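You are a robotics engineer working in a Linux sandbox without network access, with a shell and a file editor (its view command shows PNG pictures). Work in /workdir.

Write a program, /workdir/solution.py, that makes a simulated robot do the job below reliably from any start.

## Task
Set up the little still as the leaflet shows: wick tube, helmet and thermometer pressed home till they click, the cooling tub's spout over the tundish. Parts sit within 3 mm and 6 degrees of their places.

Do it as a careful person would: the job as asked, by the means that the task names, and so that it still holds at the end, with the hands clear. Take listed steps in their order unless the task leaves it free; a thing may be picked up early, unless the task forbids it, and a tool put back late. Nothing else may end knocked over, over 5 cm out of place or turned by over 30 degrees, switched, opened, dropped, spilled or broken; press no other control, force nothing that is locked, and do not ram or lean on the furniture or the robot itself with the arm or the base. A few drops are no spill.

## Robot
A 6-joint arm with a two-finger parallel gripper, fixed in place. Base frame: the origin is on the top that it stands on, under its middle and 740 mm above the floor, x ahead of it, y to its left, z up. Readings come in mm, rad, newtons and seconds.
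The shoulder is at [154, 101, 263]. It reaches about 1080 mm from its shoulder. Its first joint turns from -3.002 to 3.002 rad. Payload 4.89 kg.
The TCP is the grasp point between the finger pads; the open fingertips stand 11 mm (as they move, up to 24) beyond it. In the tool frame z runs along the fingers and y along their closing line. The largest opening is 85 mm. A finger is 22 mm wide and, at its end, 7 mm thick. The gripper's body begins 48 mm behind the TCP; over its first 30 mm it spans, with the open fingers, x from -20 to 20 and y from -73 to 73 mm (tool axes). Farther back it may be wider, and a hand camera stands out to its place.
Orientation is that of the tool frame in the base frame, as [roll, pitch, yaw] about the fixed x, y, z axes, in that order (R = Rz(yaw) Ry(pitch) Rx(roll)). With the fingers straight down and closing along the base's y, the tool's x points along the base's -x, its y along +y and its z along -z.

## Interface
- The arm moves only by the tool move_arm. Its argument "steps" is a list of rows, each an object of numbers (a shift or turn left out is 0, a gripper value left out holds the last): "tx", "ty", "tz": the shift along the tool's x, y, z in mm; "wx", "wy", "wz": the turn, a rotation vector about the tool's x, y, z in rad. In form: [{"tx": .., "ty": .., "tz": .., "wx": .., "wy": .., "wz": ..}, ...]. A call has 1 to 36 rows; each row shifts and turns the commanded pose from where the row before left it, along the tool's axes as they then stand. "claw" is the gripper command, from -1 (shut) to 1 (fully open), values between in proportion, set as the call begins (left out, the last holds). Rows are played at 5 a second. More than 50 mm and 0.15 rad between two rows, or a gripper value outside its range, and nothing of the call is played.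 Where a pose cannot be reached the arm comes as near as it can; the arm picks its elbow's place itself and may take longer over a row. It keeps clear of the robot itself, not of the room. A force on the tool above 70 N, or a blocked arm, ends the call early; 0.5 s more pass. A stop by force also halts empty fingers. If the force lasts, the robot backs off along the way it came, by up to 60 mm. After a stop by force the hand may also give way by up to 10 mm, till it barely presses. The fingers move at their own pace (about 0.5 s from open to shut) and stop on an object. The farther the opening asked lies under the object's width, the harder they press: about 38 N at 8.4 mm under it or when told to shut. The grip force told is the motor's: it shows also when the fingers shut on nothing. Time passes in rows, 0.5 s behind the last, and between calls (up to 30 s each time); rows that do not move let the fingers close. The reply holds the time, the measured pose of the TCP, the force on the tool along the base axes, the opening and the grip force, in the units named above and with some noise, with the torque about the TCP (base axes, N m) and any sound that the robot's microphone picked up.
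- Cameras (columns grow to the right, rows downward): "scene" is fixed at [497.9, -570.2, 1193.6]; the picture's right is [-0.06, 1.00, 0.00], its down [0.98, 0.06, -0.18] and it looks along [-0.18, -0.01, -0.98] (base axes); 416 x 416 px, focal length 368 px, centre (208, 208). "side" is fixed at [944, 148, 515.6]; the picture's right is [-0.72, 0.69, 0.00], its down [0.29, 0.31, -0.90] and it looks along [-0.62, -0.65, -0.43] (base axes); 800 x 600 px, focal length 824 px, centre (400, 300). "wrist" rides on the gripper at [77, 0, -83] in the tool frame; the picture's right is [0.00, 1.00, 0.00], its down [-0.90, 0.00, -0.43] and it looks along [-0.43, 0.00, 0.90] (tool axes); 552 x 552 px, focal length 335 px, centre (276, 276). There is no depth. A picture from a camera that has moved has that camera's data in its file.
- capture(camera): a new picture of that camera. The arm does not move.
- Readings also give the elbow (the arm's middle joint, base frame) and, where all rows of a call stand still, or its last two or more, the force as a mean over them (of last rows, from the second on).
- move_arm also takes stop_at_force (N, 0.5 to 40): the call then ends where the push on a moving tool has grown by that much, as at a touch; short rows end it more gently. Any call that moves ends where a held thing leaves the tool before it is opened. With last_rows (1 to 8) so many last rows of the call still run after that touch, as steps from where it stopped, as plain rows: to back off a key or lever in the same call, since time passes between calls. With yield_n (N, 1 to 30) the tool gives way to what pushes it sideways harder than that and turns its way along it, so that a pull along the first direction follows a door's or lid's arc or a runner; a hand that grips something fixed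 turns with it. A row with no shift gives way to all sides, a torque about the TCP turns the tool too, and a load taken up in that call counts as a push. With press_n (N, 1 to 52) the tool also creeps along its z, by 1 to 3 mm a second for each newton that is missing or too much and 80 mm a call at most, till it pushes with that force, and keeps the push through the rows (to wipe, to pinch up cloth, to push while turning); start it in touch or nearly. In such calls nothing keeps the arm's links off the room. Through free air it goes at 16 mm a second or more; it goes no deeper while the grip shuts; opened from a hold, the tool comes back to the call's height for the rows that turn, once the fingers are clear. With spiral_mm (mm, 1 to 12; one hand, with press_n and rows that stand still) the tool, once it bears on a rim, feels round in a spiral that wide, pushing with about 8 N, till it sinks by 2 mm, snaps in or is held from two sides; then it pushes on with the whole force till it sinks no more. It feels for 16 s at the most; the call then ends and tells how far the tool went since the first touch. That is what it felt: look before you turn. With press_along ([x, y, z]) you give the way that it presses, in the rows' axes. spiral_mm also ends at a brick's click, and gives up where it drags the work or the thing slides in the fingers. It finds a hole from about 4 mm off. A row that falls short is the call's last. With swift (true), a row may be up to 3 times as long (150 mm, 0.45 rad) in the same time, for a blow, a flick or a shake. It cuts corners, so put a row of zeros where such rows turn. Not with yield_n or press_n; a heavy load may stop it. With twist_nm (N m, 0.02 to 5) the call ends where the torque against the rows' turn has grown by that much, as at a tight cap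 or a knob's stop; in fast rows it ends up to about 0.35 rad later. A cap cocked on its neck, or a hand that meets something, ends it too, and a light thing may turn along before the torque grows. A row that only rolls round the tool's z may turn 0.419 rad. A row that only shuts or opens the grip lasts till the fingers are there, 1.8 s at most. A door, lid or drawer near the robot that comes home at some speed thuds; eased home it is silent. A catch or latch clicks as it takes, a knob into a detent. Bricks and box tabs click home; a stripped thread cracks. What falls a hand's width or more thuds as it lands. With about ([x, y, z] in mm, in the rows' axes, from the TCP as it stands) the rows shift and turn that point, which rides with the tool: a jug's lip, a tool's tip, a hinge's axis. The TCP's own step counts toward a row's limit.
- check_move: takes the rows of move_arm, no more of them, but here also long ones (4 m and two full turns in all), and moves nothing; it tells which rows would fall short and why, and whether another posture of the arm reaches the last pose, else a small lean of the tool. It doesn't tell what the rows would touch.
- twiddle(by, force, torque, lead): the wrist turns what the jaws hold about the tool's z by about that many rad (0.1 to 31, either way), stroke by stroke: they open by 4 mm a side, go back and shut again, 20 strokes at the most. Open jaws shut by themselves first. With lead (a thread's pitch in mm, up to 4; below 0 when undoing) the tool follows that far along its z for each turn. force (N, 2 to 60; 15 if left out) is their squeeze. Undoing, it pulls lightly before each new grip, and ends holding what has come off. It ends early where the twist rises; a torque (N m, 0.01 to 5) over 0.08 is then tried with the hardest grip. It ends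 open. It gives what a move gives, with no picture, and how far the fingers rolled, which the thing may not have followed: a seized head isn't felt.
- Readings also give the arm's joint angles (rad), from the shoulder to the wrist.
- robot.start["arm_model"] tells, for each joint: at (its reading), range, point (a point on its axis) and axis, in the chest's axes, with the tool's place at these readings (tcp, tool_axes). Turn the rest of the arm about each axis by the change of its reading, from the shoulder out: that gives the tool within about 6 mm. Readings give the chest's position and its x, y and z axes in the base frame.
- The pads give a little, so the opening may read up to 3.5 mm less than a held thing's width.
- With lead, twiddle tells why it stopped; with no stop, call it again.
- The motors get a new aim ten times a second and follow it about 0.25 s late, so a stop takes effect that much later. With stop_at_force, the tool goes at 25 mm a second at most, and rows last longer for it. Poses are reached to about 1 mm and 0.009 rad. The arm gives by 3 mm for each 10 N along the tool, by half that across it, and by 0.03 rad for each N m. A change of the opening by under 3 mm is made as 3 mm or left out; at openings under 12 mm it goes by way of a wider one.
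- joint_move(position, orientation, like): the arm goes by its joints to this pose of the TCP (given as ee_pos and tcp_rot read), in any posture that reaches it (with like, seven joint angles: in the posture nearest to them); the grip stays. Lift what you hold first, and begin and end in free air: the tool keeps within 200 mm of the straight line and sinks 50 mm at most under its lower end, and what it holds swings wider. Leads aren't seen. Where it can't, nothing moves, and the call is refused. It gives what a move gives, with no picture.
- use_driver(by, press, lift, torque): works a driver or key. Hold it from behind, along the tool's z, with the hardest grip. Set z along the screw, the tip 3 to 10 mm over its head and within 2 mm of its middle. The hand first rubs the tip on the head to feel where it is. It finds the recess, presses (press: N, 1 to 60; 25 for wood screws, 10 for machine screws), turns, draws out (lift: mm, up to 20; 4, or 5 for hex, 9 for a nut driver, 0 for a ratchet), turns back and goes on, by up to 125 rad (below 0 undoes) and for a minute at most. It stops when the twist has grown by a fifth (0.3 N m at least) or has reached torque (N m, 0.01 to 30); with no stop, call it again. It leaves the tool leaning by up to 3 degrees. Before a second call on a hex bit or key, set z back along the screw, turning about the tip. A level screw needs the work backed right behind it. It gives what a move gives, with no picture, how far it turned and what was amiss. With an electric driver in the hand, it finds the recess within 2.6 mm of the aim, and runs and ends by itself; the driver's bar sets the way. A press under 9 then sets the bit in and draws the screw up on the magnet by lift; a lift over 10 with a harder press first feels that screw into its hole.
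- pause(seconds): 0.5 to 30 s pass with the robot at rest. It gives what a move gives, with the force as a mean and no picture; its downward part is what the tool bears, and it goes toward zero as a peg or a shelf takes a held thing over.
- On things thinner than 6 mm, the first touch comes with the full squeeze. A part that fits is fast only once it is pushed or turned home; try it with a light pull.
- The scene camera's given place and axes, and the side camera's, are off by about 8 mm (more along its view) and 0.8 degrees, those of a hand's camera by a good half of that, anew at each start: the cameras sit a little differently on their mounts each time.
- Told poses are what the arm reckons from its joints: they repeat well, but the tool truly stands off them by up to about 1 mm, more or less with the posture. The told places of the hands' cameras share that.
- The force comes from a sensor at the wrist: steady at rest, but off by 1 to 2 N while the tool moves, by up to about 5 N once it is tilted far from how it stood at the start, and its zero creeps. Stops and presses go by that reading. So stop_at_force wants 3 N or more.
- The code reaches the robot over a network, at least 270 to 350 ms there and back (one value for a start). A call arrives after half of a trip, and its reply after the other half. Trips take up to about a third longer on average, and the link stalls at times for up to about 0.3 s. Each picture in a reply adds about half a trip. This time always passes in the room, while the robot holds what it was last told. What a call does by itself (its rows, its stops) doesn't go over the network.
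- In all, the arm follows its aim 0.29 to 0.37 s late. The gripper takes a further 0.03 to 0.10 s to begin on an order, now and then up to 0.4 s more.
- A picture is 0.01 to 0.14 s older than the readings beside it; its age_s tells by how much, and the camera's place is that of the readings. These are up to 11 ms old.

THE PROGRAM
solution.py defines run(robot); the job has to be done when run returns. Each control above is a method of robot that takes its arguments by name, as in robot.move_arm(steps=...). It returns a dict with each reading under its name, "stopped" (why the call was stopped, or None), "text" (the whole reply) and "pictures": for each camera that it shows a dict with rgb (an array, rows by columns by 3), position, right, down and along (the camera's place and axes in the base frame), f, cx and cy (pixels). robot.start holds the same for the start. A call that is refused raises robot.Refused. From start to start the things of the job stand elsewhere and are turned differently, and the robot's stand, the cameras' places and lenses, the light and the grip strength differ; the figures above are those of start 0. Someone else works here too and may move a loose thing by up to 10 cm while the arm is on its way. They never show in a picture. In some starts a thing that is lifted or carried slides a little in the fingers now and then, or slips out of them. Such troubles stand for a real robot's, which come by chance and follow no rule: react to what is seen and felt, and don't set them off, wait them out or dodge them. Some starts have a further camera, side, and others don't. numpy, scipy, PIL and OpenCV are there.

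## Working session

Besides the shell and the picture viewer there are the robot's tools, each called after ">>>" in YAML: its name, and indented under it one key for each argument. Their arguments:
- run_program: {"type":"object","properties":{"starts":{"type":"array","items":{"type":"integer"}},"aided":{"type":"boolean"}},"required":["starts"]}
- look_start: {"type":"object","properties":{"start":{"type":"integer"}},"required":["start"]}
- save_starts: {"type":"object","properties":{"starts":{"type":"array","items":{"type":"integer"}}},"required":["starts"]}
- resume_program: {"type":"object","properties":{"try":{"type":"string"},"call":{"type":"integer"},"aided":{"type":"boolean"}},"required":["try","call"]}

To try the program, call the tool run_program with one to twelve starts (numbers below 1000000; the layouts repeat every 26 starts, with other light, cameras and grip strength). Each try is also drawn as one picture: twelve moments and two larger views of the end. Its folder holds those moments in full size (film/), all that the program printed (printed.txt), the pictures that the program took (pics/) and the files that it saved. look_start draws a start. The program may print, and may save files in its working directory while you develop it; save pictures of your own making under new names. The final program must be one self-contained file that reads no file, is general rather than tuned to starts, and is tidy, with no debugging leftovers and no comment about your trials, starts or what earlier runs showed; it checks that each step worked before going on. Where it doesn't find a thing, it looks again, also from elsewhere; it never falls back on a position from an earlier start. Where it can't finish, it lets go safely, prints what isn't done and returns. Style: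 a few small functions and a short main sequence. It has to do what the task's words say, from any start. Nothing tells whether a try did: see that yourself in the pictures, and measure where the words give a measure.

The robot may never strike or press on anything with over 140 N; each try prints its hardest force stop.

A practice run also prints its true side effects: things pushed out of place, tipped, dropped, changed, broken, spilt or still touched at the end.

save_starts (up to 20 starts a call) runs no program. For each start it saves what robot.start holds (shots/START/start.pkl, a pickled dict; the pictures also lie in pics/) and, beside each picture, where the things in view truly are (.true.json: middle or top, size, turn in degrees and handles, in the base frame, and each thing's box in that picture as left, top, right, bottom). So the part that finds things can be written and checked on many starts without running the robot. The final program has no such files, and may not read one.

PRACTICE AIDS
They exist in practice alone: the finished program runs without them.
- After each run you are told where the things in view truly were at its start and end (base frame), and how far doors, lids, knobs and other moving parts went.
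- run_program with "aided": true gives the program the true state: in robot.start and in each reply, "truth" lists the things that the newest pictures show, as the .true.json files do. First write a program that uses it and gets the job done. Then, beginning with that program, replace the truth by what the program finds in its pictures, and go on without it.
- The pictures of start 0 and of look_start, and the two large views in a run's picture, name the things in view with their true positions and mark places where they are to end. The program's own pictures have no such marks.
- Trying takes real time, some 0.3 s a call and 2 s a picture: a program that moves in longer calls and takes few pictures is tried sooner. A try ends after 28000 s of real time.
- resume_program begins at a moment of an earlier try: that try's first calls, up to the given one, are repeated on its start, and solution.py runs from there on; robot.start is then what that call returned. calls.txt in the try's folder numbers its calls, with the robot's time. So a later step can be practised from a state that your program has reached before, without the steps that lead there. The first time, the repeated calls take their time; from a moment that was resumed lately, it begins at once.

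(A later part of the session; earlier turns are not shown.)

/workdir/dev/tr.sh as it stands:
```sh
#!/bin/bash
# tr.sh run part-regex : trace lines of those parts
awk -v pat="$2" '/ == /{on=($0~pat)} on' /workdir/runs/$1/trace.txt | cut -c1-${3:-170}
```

```bash
cd /workdir && dev/tr.sh 042_start2006 'trivet|boiler|helmet|swan|thermo' 180 | grep -E "==|held_pose|sighted|lower|press|seat|misfit|straighten" | cut -c1-170; tail -4 runs/042_start2006/trace.txt | cut -c1-170
```

```text
#111 == trivet 316.7 try 0 err [-1.3  0.4  0. ] tilt 0.0/0 yaw -0.7
#134   held_pose 0.36->0.38 d 0.3 a 0.1 err [-0.6  0.1  0.2] tilt 0.3/0 yaw 0.5
#134   sighted base board [ 0.  -0.1] + [-0.  0.]
#139   lower True [ 0.4 -0.5  0.1] F [-0.2 -0.8  1.1]
#141   press clicked False sank [ 0.  -0.2 -0.1] calls 2 F [ 1.4  2.7 12.9]
#146   seat True [-0.3  0.2 -0.2] F [ 0.4 -0.8  3.3]
#151   misfit trivet 0.27 score 0.56 crown [-0.7  0.2 -0.3] err [-0.6 -0.1 -0.3] tilt 1.0/0 yaw 0.3
#151   sighted trivet [0. 0.] + [0.  0.1]
#151 == boiler 400.7 try 0 err [-1.4 -0.3  0. ] tilt 0.0/0
#175   held_pose 0.55->0.59 d 0.5 a 0.2 err [-0.7 -0.   0.3] tilt 0.3/0
#175   sighted trivet [0.1 0.2] + [-0.1  0. ]
#180   lower True [-0.2  0.3 -0. ] F [ 0.3  0.2 -0.3]
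#182   press clicked False sank [ 0.  -0.5 -0.1] calls 2 F [-0.2 -0.7 10.4]
#186   seat True [-0.1  0.6 -0.3] F [-0.5  0.1  4.9]
#191   misfit boiler 0.39 score 0.72 crown [-0.2  1.2 -0.1] err [-1.1 -0.4 -0.1] tilt 0.2/0
#191   sighted boiler [0. 0.] + [0. 0.]
#233 == helmet 592.4 try 0 err [-1.3  0.3  0. ] tilt 0.0/0
#258   held_pose 0.56->0.62 d 0.5 a 0.2 err [-1.4  0.4  0.4] tilt 0.5/0
#258   sighted boiler [0.1 0.1] + [-0.  0.]
#263   lower True [-0.5 -0.5  0.5] F [ 0.9 -0.6  1.4]
#271    MOVE helmet:follow<shift<press<seat<put<move_home [] wrist_force: [-1.4, 2.3, 27.6] | gripper_width: 20.1 | heard: snap
#271   press clicked True sank [ 0.1  0.  -5. ] calls 8 F [-1.2  1.7 27.1]
#277   seat True [-0.4 -0.4 -4.5] F [ 0.1 -2.2  5.3]
#283   misfit helmet 0.35 score 0.69 crown [-0.  -0.7  0.3] err [-1.4 -0.3  0.3] tilt 0.6/0
#283   sighted helmet [0. 0.] + [-0.1 -0.1]
#490 == swan neck 1218.6 try 0 err [-0.5 -0.5 -0.7] tilt 0.0/0 yaw 0.1
#517   held_pose 0.60->0.61 d 0.0 a 0.0 err [-0.8 -0.4 -0.2] tilt 0.5/1 yaw -0.2
#517   sighted helmet [0.1 0.1] + [0. 0.]
#522   lower True [-0.3  0.2 -0.7] F [0.1 0.3 1.4]
#524   press clicked False sank [-0.1 -0.1  0. ] calls 2 F [ 0.   0.3 10.6]
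#528   seat True [-0.   0.6 -0.7] F [-0.3  0.9  3.8]
#533   misfit swan neck 0.22 score 0.72 crown [0.1 0.6 0.3] err [-0.9 -1.2 -0.2] tilt 0.8/0 yaw 0.3
#533   sighted swan neck [0. 0.] + [ 0.1 -0.1]
#544 == thermometer 1349.8 try 0 err [-0.4 -0.5  0.3] tilt 48.8/48
#572   held_pose 0.47->0.56 d 0.6 a 0.0 err [-0.   0.4  2.8] tilt 0.3/1
#572   sighted swan neck [ 0.1 -0.2] + [0. 0.]
#578    MOVE thermometer:lower<seat<put<move_home ['press_n'] wrist_force: [1.2, 2.3, 10.8] | gripper_width: 27.5
#579    MOVE thermometer:lower<seat<put<move_home ['press_n', 'spiral_mm'] wrist_force: [1.4, 0.0, 10.6] | gripper_width: 27.5 | the tool went since the first touch: [2.0
#579   lower True [ 1.3 -1.5  7.7] F [-0.6 -1.7  8.5]
#584    MOVE thermometer:follow<shift<press<seat<put<move_home [] wrist_force: [1.3, 0.2, 22.4] | gripper_width: 27.2 | heard: snap
#584   press clicked True sank [ 0.1 -1.4 -5.1] calls 5 F [-0.7 -1.5 20.3]
#589   seat True [ 1.2 -3.2  2.7] F [ 0.2 -0.5  4.7]
#594   misfit thermometer 2.69 score 0.84 crown [1.  3.  1.2] err [ 0.4 -0.3  1.4] tilt 10.8/6
#594   sighted thermometer [0. 0.] + [ 0.  -0.1]
#600   misfit tundish 0.25 score 0.71 crown [0.  0.3 0.7] err [-1.1 -0.4  0.3] tilt 0.5/0
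#605   misfit swan neck 0.59 score 0.69 crown [1.  1.  0.7] err [-1.7 -1.5  0.7] tilt 1.1/0 yaw 0.0
#605   sighted swan neck [0. 0.] + [-0.1  0.2]
#600   recheck 
#605   misfit swan neck 0.59 score 0.69 crown [1.  1.  0.7] err [-1.7 -1.5  0.7] tilt 1.1/0 yaw 0.0
#605   sighted swan neck [0. 0.] + [-0.1  0.2]
#606 END 1522.8 332.354726124
```

```bash
cd /workdir && ls && wc -l src/*.py
```

```text
__pycache__
data
dev
logs
pics
runs
shots
solution.py
src
start0
view
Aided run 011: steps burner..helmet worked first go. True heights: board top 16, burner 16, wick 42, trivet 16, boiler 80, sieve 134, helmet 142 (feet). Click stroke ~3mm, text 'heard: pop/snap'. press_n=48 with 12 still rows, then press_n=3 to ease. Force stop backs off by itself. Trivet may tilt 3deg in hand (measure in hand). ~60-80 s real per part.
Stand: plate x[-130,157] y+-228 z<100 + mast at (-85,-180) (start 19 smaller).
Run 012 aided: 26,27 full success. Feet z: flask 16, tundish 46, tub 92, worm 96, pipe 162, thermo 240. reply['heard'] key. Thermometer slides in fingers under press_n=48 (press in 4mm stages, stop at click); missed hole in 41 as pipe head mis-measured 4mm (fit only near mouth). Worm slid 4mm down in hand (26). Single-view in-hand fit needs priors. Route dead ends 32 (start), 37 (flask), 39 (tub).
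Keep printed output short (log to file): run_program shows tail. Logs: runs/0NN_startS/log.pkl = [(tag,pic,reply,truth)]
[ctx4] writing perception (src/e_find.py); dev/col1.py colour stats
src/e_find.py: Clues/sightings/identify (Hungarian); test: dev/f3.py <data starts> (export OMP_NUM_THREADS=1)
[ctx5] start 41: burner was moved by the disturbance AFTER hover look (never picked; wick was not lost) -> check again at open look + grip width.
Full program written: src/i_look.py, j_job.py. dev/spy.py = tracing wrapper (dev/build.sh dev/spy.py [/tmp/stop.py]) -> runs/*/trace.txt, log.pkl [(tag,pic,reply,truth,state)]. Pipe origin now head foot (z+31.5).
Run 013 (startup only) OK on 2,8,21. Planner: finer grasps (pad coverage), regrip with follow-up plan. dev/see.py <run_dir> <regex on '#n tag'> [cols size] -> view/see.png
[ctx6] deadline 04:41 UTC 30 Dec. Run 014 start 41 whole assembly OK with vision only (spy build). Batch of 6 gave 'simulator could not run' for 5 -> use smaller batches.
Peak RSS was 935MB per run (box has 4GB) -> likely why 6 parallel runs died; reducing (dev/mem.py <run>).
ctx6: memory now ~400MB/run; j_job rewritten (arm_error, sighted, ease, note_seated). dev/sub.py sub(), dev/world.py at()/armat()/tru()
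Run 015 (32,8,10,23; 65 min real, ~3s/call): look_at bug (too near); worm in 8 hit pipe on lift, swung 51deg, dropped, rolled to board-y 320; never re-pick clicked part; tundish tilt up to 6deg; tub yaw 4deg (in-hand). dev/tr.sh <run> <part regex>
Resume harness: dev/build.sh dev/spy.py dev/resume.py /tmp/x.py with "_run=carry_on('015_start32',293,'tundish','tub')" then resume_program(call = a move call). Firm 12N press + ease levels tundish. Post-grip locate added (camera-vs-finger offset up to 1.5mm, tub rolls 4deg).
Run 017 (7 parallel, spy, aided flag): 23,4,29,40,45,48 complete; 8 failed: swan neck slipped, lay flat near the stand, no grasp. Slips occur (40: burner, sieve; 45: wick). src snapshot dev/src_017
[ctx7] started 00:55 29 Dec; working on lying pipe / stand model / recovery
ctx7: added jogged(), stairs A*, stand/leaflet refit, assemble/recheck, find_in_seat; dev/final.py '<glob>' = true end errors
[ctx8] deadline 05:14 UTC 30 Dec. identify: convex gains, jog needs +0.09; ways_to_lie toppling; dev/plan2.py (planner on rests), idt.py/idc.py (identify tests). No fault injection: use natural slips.
Run 018 (spy, aided flag; 8,5,7,11,16,21,24,13): all complete. src snapshot dev/src_018
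   108 src/a_head.py
   140 src/b_model.py
   231 src/c_parts.py
   223 src/d_view.py
   288 src/e_find.py
   114 src/f_arm.py
   366 src/g_plan.py
   183 src/h_move.py
   229 src/i_look.py
   397 src/j_job.py
  2279 total
```

```bash
cd /workdir && cat src/g_plan.py
```

```text
# ---------------------------------------------------------------- choosing grasps and paths

PLAY = 13.0         # the jaws open this much wider than what they take
HOVER = 65.0        # the hand looks at a part from this far behind its grasp
ABOVE = 18.0        # a part is aimed from this far over the rim of its seat
MARGIN = 14.0       # kept from everything while under way
PUSH = 45.0         # a part that lies hemmed in is pushed this far
WORST = 40.0        # a way of handling a part that costs more than this is not tried
OVER_ALL = 420.0    # at this height the tool and its load clear everything on the table


@dataclass
class Plan:
    part: Thing
    cost: float
    width: float
    lift: float
    pick: np.ndarray    # the tool's pose as it takes the part
    drop: np.ndarray    # and as it lets it go


def load_balls(shape, pose):
    return np.c_[apply(pose, shape.cloud), np.zeros(len(shape.cloud))]


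def body_gaps(tool, opening, things):
    """The gaps round the hand, the arm and between camera and forearm; a negative one if the pose is out of reach."""
    joints = arm_joints(tool, 0.05)
    if joints is None:
        return np.array([-1.0])
    links = arm_balls(joints)
    to_forearm = np.linalg.norm(links[:8, :3] - (tool @ LENS)[:3, 3], axis=1) - links[:8, 3]
    return np.r_[gaps(placed(tool, hand_balls(round(opening))), things), gaps(links, things), to_forearm.min()]


def tightness(found):
    return np.sum(7 * np.exp(-found / 3)) if found.min() > 1 else np.inf


def slant(tools):
    return 4 * np.arccos(np.clip(-tools[..., 2, 2], -1, 1)) ** 2 + 6 * np.abs(tools[..., 2, 1])


def posture_cost(tool, start):
    """How awkward a tool pose is, coming from the joint angles `start`."""
    joints = arm_joints(tool)
    if joints is None:
        return np.inf
    return slant(tool) + np.sum(3 * np.exp(-leeway(joints) / 0.1)) + 0.3 * abs(joints[5] - start[5])


def cheapest(options, bounds, extra, limit):
    """The option with the least bound + extra(option, what is left of the limit), and that sum."""
    best = None
    for index in np.argsort(bounds):
        if bounds[index] >= limit:
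            break
        cost = bounds[index] + extra(options[index], limit - bounds[index])
        if cost < limit:
            best, limit = options[index], cost
    return best, np.inf if best is None else limit


def access_cost(tool, width, things, lift, limit):
    """How tight it is to come to this pose along the fingers, to shut them, and to lift."""
    opening, worst = min(width + PLAY, WIDE), 0.0
    steps = [(backed(tool, distance), opening) for distance in (0, HOVER, 15, 35)]
    for pose, gap in steps + [(raised(tool, height), width) for height in (0, lift / 2, lift)]:
        worst = max(worst, tightness(body_gaps(pose, gap, things)))
        if worst >= limit:
            break
    return worst


def grasps(part):
    """Ways to hold a part: (the tool's pose in its frame, its width there, how loose that hold is)."""
    line = np.outer(np.linspace(-5, 5, 21), UP)
    for lean, depth, aside in itertools.product(all_round(15), (10, 7, 5, 3, 1.5), (0, -3, 3, -6, 6)):
        tips = pitch(lean) @ frame((aside, 0, depth))
        across, _, beyond = apply(inverse(tips), line).T
        covered = np.mean((np.abs(across) < 9) * np.clip(-beyond / 2.5, 0, 1))
        if covered > 0.45:
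            looseness = 8 * (1 - covered) + 0.2 * (10 - depth) + 0.4 * abs(aside)
            for grip, width, drawback in part.grips:
                if lean == 0 or part.fold < ROUND or abs(grip[2, 1]) < 0.5:
                    yield backed(grip @ tips, fingertip(width)), width, looseness + drawback


def fits_in_hand(part, grasp, width):
    """Whether only the pads touch the part."""
    for pose, opening in ((grasp, width + 5), (backed(grasp, 12), width + PLAY), (backed(grasp, 30), width + PLAY)):
        balls = placed(pose, hand_balls(round(opening)))
        if np.min(part.shape.distance(balls[:, :3]) - balls[:, 3]) < 1.2:
            return False
    return True


def lift_height(part, things):
    """How far a part has to rise to come free, or as free as it can."""
    heights = np.arange(5, 60, 3)
    room = np.array([gaps(load_balls(part.shape, raised(part.pose, height)), things).min() for height in heights])
    closing_in = (np.maximum.accumulate(room) > np.maximum(room + 2, 4)).cumsum() > 0
    return heights[np.argmax(np.where(closing_in, 0, np.minimum(room, MARGIN)))]


def over_table(tools, width):
    """Those of the tool poses that point no higher than level and keep the hand off the table."""
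    corners = hand_corners(round(width)).reshape(-1, 3)
    return tools[(np.min(tools[:, 2, :3] @ corners.T, axis=1) + tools[:, 2, 3] > 1) & (tools[:, 2, 2] < 0.3)]


def best_tool(tools, width, things, lift, awkwardness, limit):
    """Of some tool poses, the one that is easiest to get to, and its cost."""
    tools = tools[slant(tools) < min(limit, slant(tools).min() + 3)]
    bounds = [awkwardness(tool) for tool in tools]
    return cheapest(tools, bounds, lambda tool, left: access_cost(tool, width, things, lift, left), limit)


def planner(part, things, awkwardness):
    """A function that gives the best way to take a part from where it lies to one of some goals, or None."""
    starts, lift = part.likenesses(part.pose), lift_height(part, things)
    holds = [(grasp, width, looseness, over_table(starts @ grasp, width)) for grasp, width, looseness in grasps(part)]

    @cache
    def best_pick(number):
        grasp, width, _, picks = holds[number]
        if not fits_in_hand(part, grasp, width):
            return None, np.inf
        return best_tool(picks, width, things, lift, awkwardness, WORST)

    def best_plan(goals, entry):
        options, best, patience = [], None, np.inf
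        for number, (grasp, width, looseness, picks) in enumerate(holds):
            if len(picks) and len(drops := over_table(goals @ grasp, width)):
                options.append((looseness + slant(picks).min() + slant(drops).min(), number, width, looseness, drops))
        for bound, number, width, looseness, drops in sorted(options, key=lambda option: option[0]):
            limit = best.cost if best else WORST
            if bound < limit - 1.5 and patience > 0 and best_pick(number)[0] is not None:
                patience -= 1
                pick, taking = best_pick(number)
                drop, setting = best_tool(drops, width, things, entry + ABOVE, awkwardness, limit - looseness - taking)
                if drop is not None:
                    best = Plan(part, looseness + taking + setting, width, lift, pick, drop)
                    patience = min(patience, best.cost ** 2 / 2)
        return best

    return best_plan


def plan_move(part, things, awkwardness):
    """The best way to take a part to its seat, or None."""
    return planner(part, things, awkwardness)(part.likenesses(part.home), part.entry)


def room_round(spots, things):
    """How far spots lie, seen from above, from all that stands higher than they do."""
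    points = np.vstack([apply(thing.pose, thing.shape.cloud) for thing in things])
    return KDTree(points[points[:, 2] > spots[:, 2].max() + 1.5, :2]).query(spots[:, :2])[0]


def strain(spots):
    """How far spots lie outside of the arm's easy reach."""
    return np.maximum(np.abs(level_distance(spots, SHOULDER) - 550) - 100, 0)


def roomiest(spots, part, things, count=3):
    """A few spots that lie apart, in easy reach, with much room round them and not far from the part or its seat."""
    rooms, chosen = room_round(spots, things) - part.shape.reach, []
    ways = level_distance(spots, part.middle) + level_distance(spots, part.home[:3, 3])
    for k in np.argsort(ways / 10 + strain(spots) / 4 - np.minimum(rooms, 80)):
        if rooms[k] > 15 and all(np.linalg.norm(spots[k] - spot) > 100 for spot in chosen):
            chosen.append(spots[k])
    return chosen[:count]


def ways_to_lie(part):
    """(how to set a part down, how it then comes to rest): less tipped than now, or as now if that is steady."""
    shape, tilt, ways = part.shape, tilt_of(part.pose), {}
    for way in sorted(rests(shape), key=lambda way: way[2, :3] @ part.pose[2, :3]):
        if tilt_of(way) < tilt + 0.2 and sag(shape, -way[2, :3], 0.13)[1] < 0.6:
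            ways[round(tilt_of(way) / 0.2)] = way, way
    toppling = []
    for lean in (0.6, 1.0, 1.7):
        down = first = apply(spin(heading(-part.pose[2, :3])), (np.sin(lean), 0, -np.cos(lean)))
        for _ in range(25):
            down = sag(shape, down, 0.1)[0]
        if max(lean, np.arccos(-down[2])) < tilt - 0.4:
            toppling.append((grounded(shape, first), grounded(shape, down)))
    return [*ways.values(), *toppling]


def plan_regrip(part, spots, things, awkwardness):
    """A way to lay a part on a free spot from which it can be taken better, or None."""
    found, turns, best_plan = [], all_round(60), planner(part, things, awkwardness)
    for spot, turn, (way, rest) in itertools.product(roomiest(spots, part, things), turns, ways_to_lie(part)):
        place = frame(spot) @ spin(turn)
        if plan := best_plan(part.likenesses(place @ way), 0):
            onward = plan_move(replace(part, pose=place @ rest), things, awkwardness)
            later = onward.cost if onward else WORST + 20 * tilt_of(rest)
            found.append((plan.cost + 8 * (way is not rest) + later, plan))
            if min(cost for cost, _ in found) < 20 + 3 * len(found) or len(found) == 16:
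                break
    return min(found, key=lambda option: option[0], default=(0, None))[1]


def plan_clearing(part, loose, spots, things, awkwardness):
    """A way to move aside one of the loose parts that keep the hand from a part, or None."""
    def hinders(other):
        with_it, without = (access_cost(wanted.pick, wanted.width, near, wanted.lift, np.inf) for near in ([other], []))
        return with_it > without + 2

    fixed = [thing for thing in things if thing not in loose]
    wanted = planner(part, fixed, awkwardness)(part.likenesses(part.pose), 0)
    for other in filter(hinders, loose if wanted else ()):
        aside = [not hinders(replace(other, pose=frame(spot - other.foot) @ other.pose)) for spot in spots]
        rest = [thing for thing in (part, *things) if thing is not other]
        if plan := plan_regrip(other, spots[aside], rest, awkwardness):
            return plan
    return None


def pushes(part, things):
    """Ways to push a lying part: (the shut hand's first pose, its stroke, how poor the place is that it leads to)."""
    cloud, turns = load_balls(part.shape, part.pose), all_round(15)
    foot = np.r_[apply(part.pose, part.shape.centroid)[:2], cloud[:, 2].min()]
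    goals = foot + PUSH * np.c_[np.cos(turns), np.sin(turns), 0 * turns]
    drawbacks = strain(goals) / 20 + np.maximum(60 - room_round(goals + 2 * UP, things), 0)
    for (turn, drawback), aside in itertools.product(zip(turns, drawbacks), (0, -8, 8)):
        lane = frame(foot) @ spin(turn) @ frame((0, aside, 0))
        ahead, across, _ = apply(inverse(lane), cloud[:, :3]).T
        way, in_lane = lane[:3, 0], ahead[np.abs(across) < 12]
        rooms = [gaps(placed(frame(step * way + 3 * UP), cloud), things)[1:].min(initial=25)
                 for step in np.linspace(0, PUSH, 10)]
        if foot[2] < 20 and len(in_lane) and min(rooms) > min(rooms[0], 2.5) - 0.5:
            for side, lean in itertools.product(all_round(30), (0, 0.4, -0.4, 0.8, -0.8)):
                tips = lane @ frame((in_lane.min() - 14, 0, 3 + 8 * abs(lean))) @ spin(side) @ pitch(np.pi + lean)
                yield backed(tips, fingertip(0)), (PUSH + 6) * way, drawback + abs(aside) / 4


def plan_push(part, things, awkwardness):
    """The shut hand's first and last pose for pushing a part to where there is more room."""
    def crowding(push, _):
        first, stroke, _ = push
        coming = (body_gaps(backed(first, distance), 0, [*things, part]) for distance in (0, 15, 35, HOVER))
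        going = (body_gaps(frame(share * stroke + height * UP) @ first, 0, things)
                 for share, height in ((0.25, 0), (0.5, 0), (0.75, 0), (1, 0), (1, HOVER / 2), (1, HOVER)))
        return max(map(tightness, itertools.chain(coming, going)))

    options = list(pushes(part, things))
    push, _ = cheapest(options, [poor + awkwardness(first) for first, _, poor in options], crowding, 130)
    if push is None:
        raise Trouble("there is no way to take hold of it")
    return push[0], frame(push[1]) @ push[0]


def straight(start, goal):
    turn = turn_between(start, goal)
    return lambda s: frame(s * (goal[:3, 3] - start[:3, 3])) @ start @ frame(turn=s * turn)


def sweep(start, goal):
    """The way that turns all joints evenly."""
    first, last = arm_joints(start, 0.1), arm_joints(goal, 0.1)
    return lambda s: arm_chain(first + s * (last - first))[0]


def detours(start, goal):
    """Pairs of sweeps that meet where the arm has swung aside: halfway, at first or at last."""
    for swing, share in itertools.product((0.4, -0.4, 0.8, -0.8, 1.2, -1.2), (0.5, 0, 1)):
        via = nudged(sweep(start, goal)(share), np.r_[0, 0, 0, swing * UP], SHOULDER)
        if arm_joints(via) is not None:
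            yield sweep(start, via), sweep(via, goal)


def through(poses):
    """The way through poses that are all turned alike."""
    points = np.array([pose[:3, 3] for pose in poses])
    gone = np.r_[0, np.cumsum(np.linalg.norm(np.diff(points, axis=0), axis=1))]
    return lambda s: frame([np.interp(s * gone[-1], gone, axis) for axis in points.T] - points[0]) @ poses[0]


def strides(way, step):
    """How many steps of this length a way takes; turning counts by the sweep of the hand."""
    poses = [way(s) for s in np.linspace(0, 1, 9)]
    return int(8 * max(max(np.multiply(apart(a, b), (1, 320))) for a, b in zip(poses, poses[1:])) / step) + 1


def is_clear(way, room, need):
    shares = np.linspace(0, 1, strides(way, 18) + 1)
    return all(room(way(s)) >= need for s in np.random.default_rng(0).permutation(shares))


def stairs(pose, room):
    """Paths that lead up from a pose, round whatever is in the way, and end with room to move off."""
    moves = np.array([move for move in itertools.product((-1, 0, 1), (-1, 0, 1), (0, 1)) if any(move)])
    queue, seen, highest = [(0, 0, -np.inf, [(0, 0, 0)])], {}, []
    while queue and len(seen) < 1200 and not (highest and highest[-1][2] + pose[2, 3] > OVER_ALL):
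        _, cost, need, path = heapq.heappop(queue)
        if path[-1] in seen:
            continue
        gap = seen[path[-1]] = room(frame(path[-1]) @ pose)
        if gap >= MARGIN and (not highest or path[-1][2] > highest[-1][2]):
            highest = path
        if gap >= need:
            step, need = (6, min(gap - 0.2, 4)) if gap < MARGIN else (18, MARGIN)
            for move in step * moves:
                onward = cost + np.linalg.norm(move) * (1 + (gap < MARGIN) + 20 * np.exp(-max(gap, 0) / 4))
                promise = 2 * (path[-1][2] + move[2]) + 200 * min(gap, 0)
                heapq.heappush(queue, (onward - promise, onward, need, path + [tuple(path[-1] + move)]))
    poses = [frame(shift) @ pose for shift in highest]
    return [poses[:k + 1] for k, shift in enumerate(highest) if seen[shift] >= MARGIN]


def find_route(start, goal, room):
    """The lowest of the ways up, across and down along which `room(tool)` stays wide enough."""
    if apart(start, goal)[1] < 0.3 and is_clear(straight(start, goal), room, np.clip(room(start) - 2, 4, MARGIN)):
        return [straight(start, goal)]
    pairs = sorted(itertools.product(stairs(start, room), stairs(goal, room)),
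                   key=lambda pair: sum(path[-1][2, 3] for path in pair))
    for extra, (up, down) in itertools.product((9, -1), pairs):
        if is_clear(across := sweep(up[-1], down[-1]), room, MARGIN + extra):
            return [through(up), across, through(down[::-1])]
    for up, down in pairs[::-10]:
        for ways in detours(up[-1], down[-1]):
            if all(is_clear(way, room, MARGIN - 1) for way in ways):
                return [through(up), *ways, through(down[::-1])]
    return None


def low_way(start, goal, room, fall):
    """Poses that lead round or over whatever is in the way, and keep `fall(tool)` as small as may be; or None."""
    if fall(start) < fall(goal):
        return (poses := low_way(goal, start, room, fall)) and poses[::-1]
    way, rise = sweep(start, goal), goal[2, 3] - start[2, 3]
    count, levels = strides(way, 15), round(rise / 10)
    heights = start[2, 3] + np.linspace(0, rise - 10 * levels, count + 1)
    stations = [raised(pose, z - pose[2, 3]) for pose, z in zip(map(way, np.linspace(0, 1, count + 1)), heights)]
    aside = apply(spin(heading((goal - start)[:3, 3])), (0, 15, 0))
    moves = np.array([move for move in itertools.product((0, 1), (-1, 0, 1), (-1, 0, 1)) if any(move)])
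    queue, paths = [(0, 0, (0, 0, 0), None)], {None: []}
    while queue and len(paths) < 6000:
        _, cost, cell, before = heapq.heappop(queue)
        if cell not in paths and cell[0] <= count:
            tool = frame(cell[1] * aside + 10 * cell[2] * UP) @ stations[cell[0]]
            paths[cell], height = paths[before] + [tool], fall(tool)
            if cell == (count, 0, levels):
                return paths[cell]
            if before is None or room(tool) >= MARGIN:
                costs = cost + np.linalg.norm(moves * (15, 15, 10), axis=1) * (1 + (height / 20) ** 2)
                left = np.linalg.norm((cell + moves - (count, 0, levels)) * (15, 15, 10), axis=1)
                guesses = costs + 3 * left + (height + 10 * moves[:, 2]) ** 3 / 1100
                for guess, onward, move in zip(guesses, costs, moves):
                    heapq.heappush(queue, (guess, onward, tuple(cell + move), cell))
    return None


def find_low_route(start, goal, room, fall):
    """Poses along which to carry a load, so low that it would not fall far; or None."""
    if apart(start, goal)[1] > 0.3 or level_distance(start[:3, 3], goal[:3, 3]) > 20:
        ups, downs = stairs(start, room), stairs(goal, room)
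        if ups and downs and (across := low_way(ups[0][-1], downs[0][-1], room, fall)):
            return ups[0] + across[1:-1] + downs[0][::-1]
    route = find_route(start, goal, room)
    return route and [way(s) for way in route for s in np.linspace(0, 1, strides(way, 15) + 1)]
```

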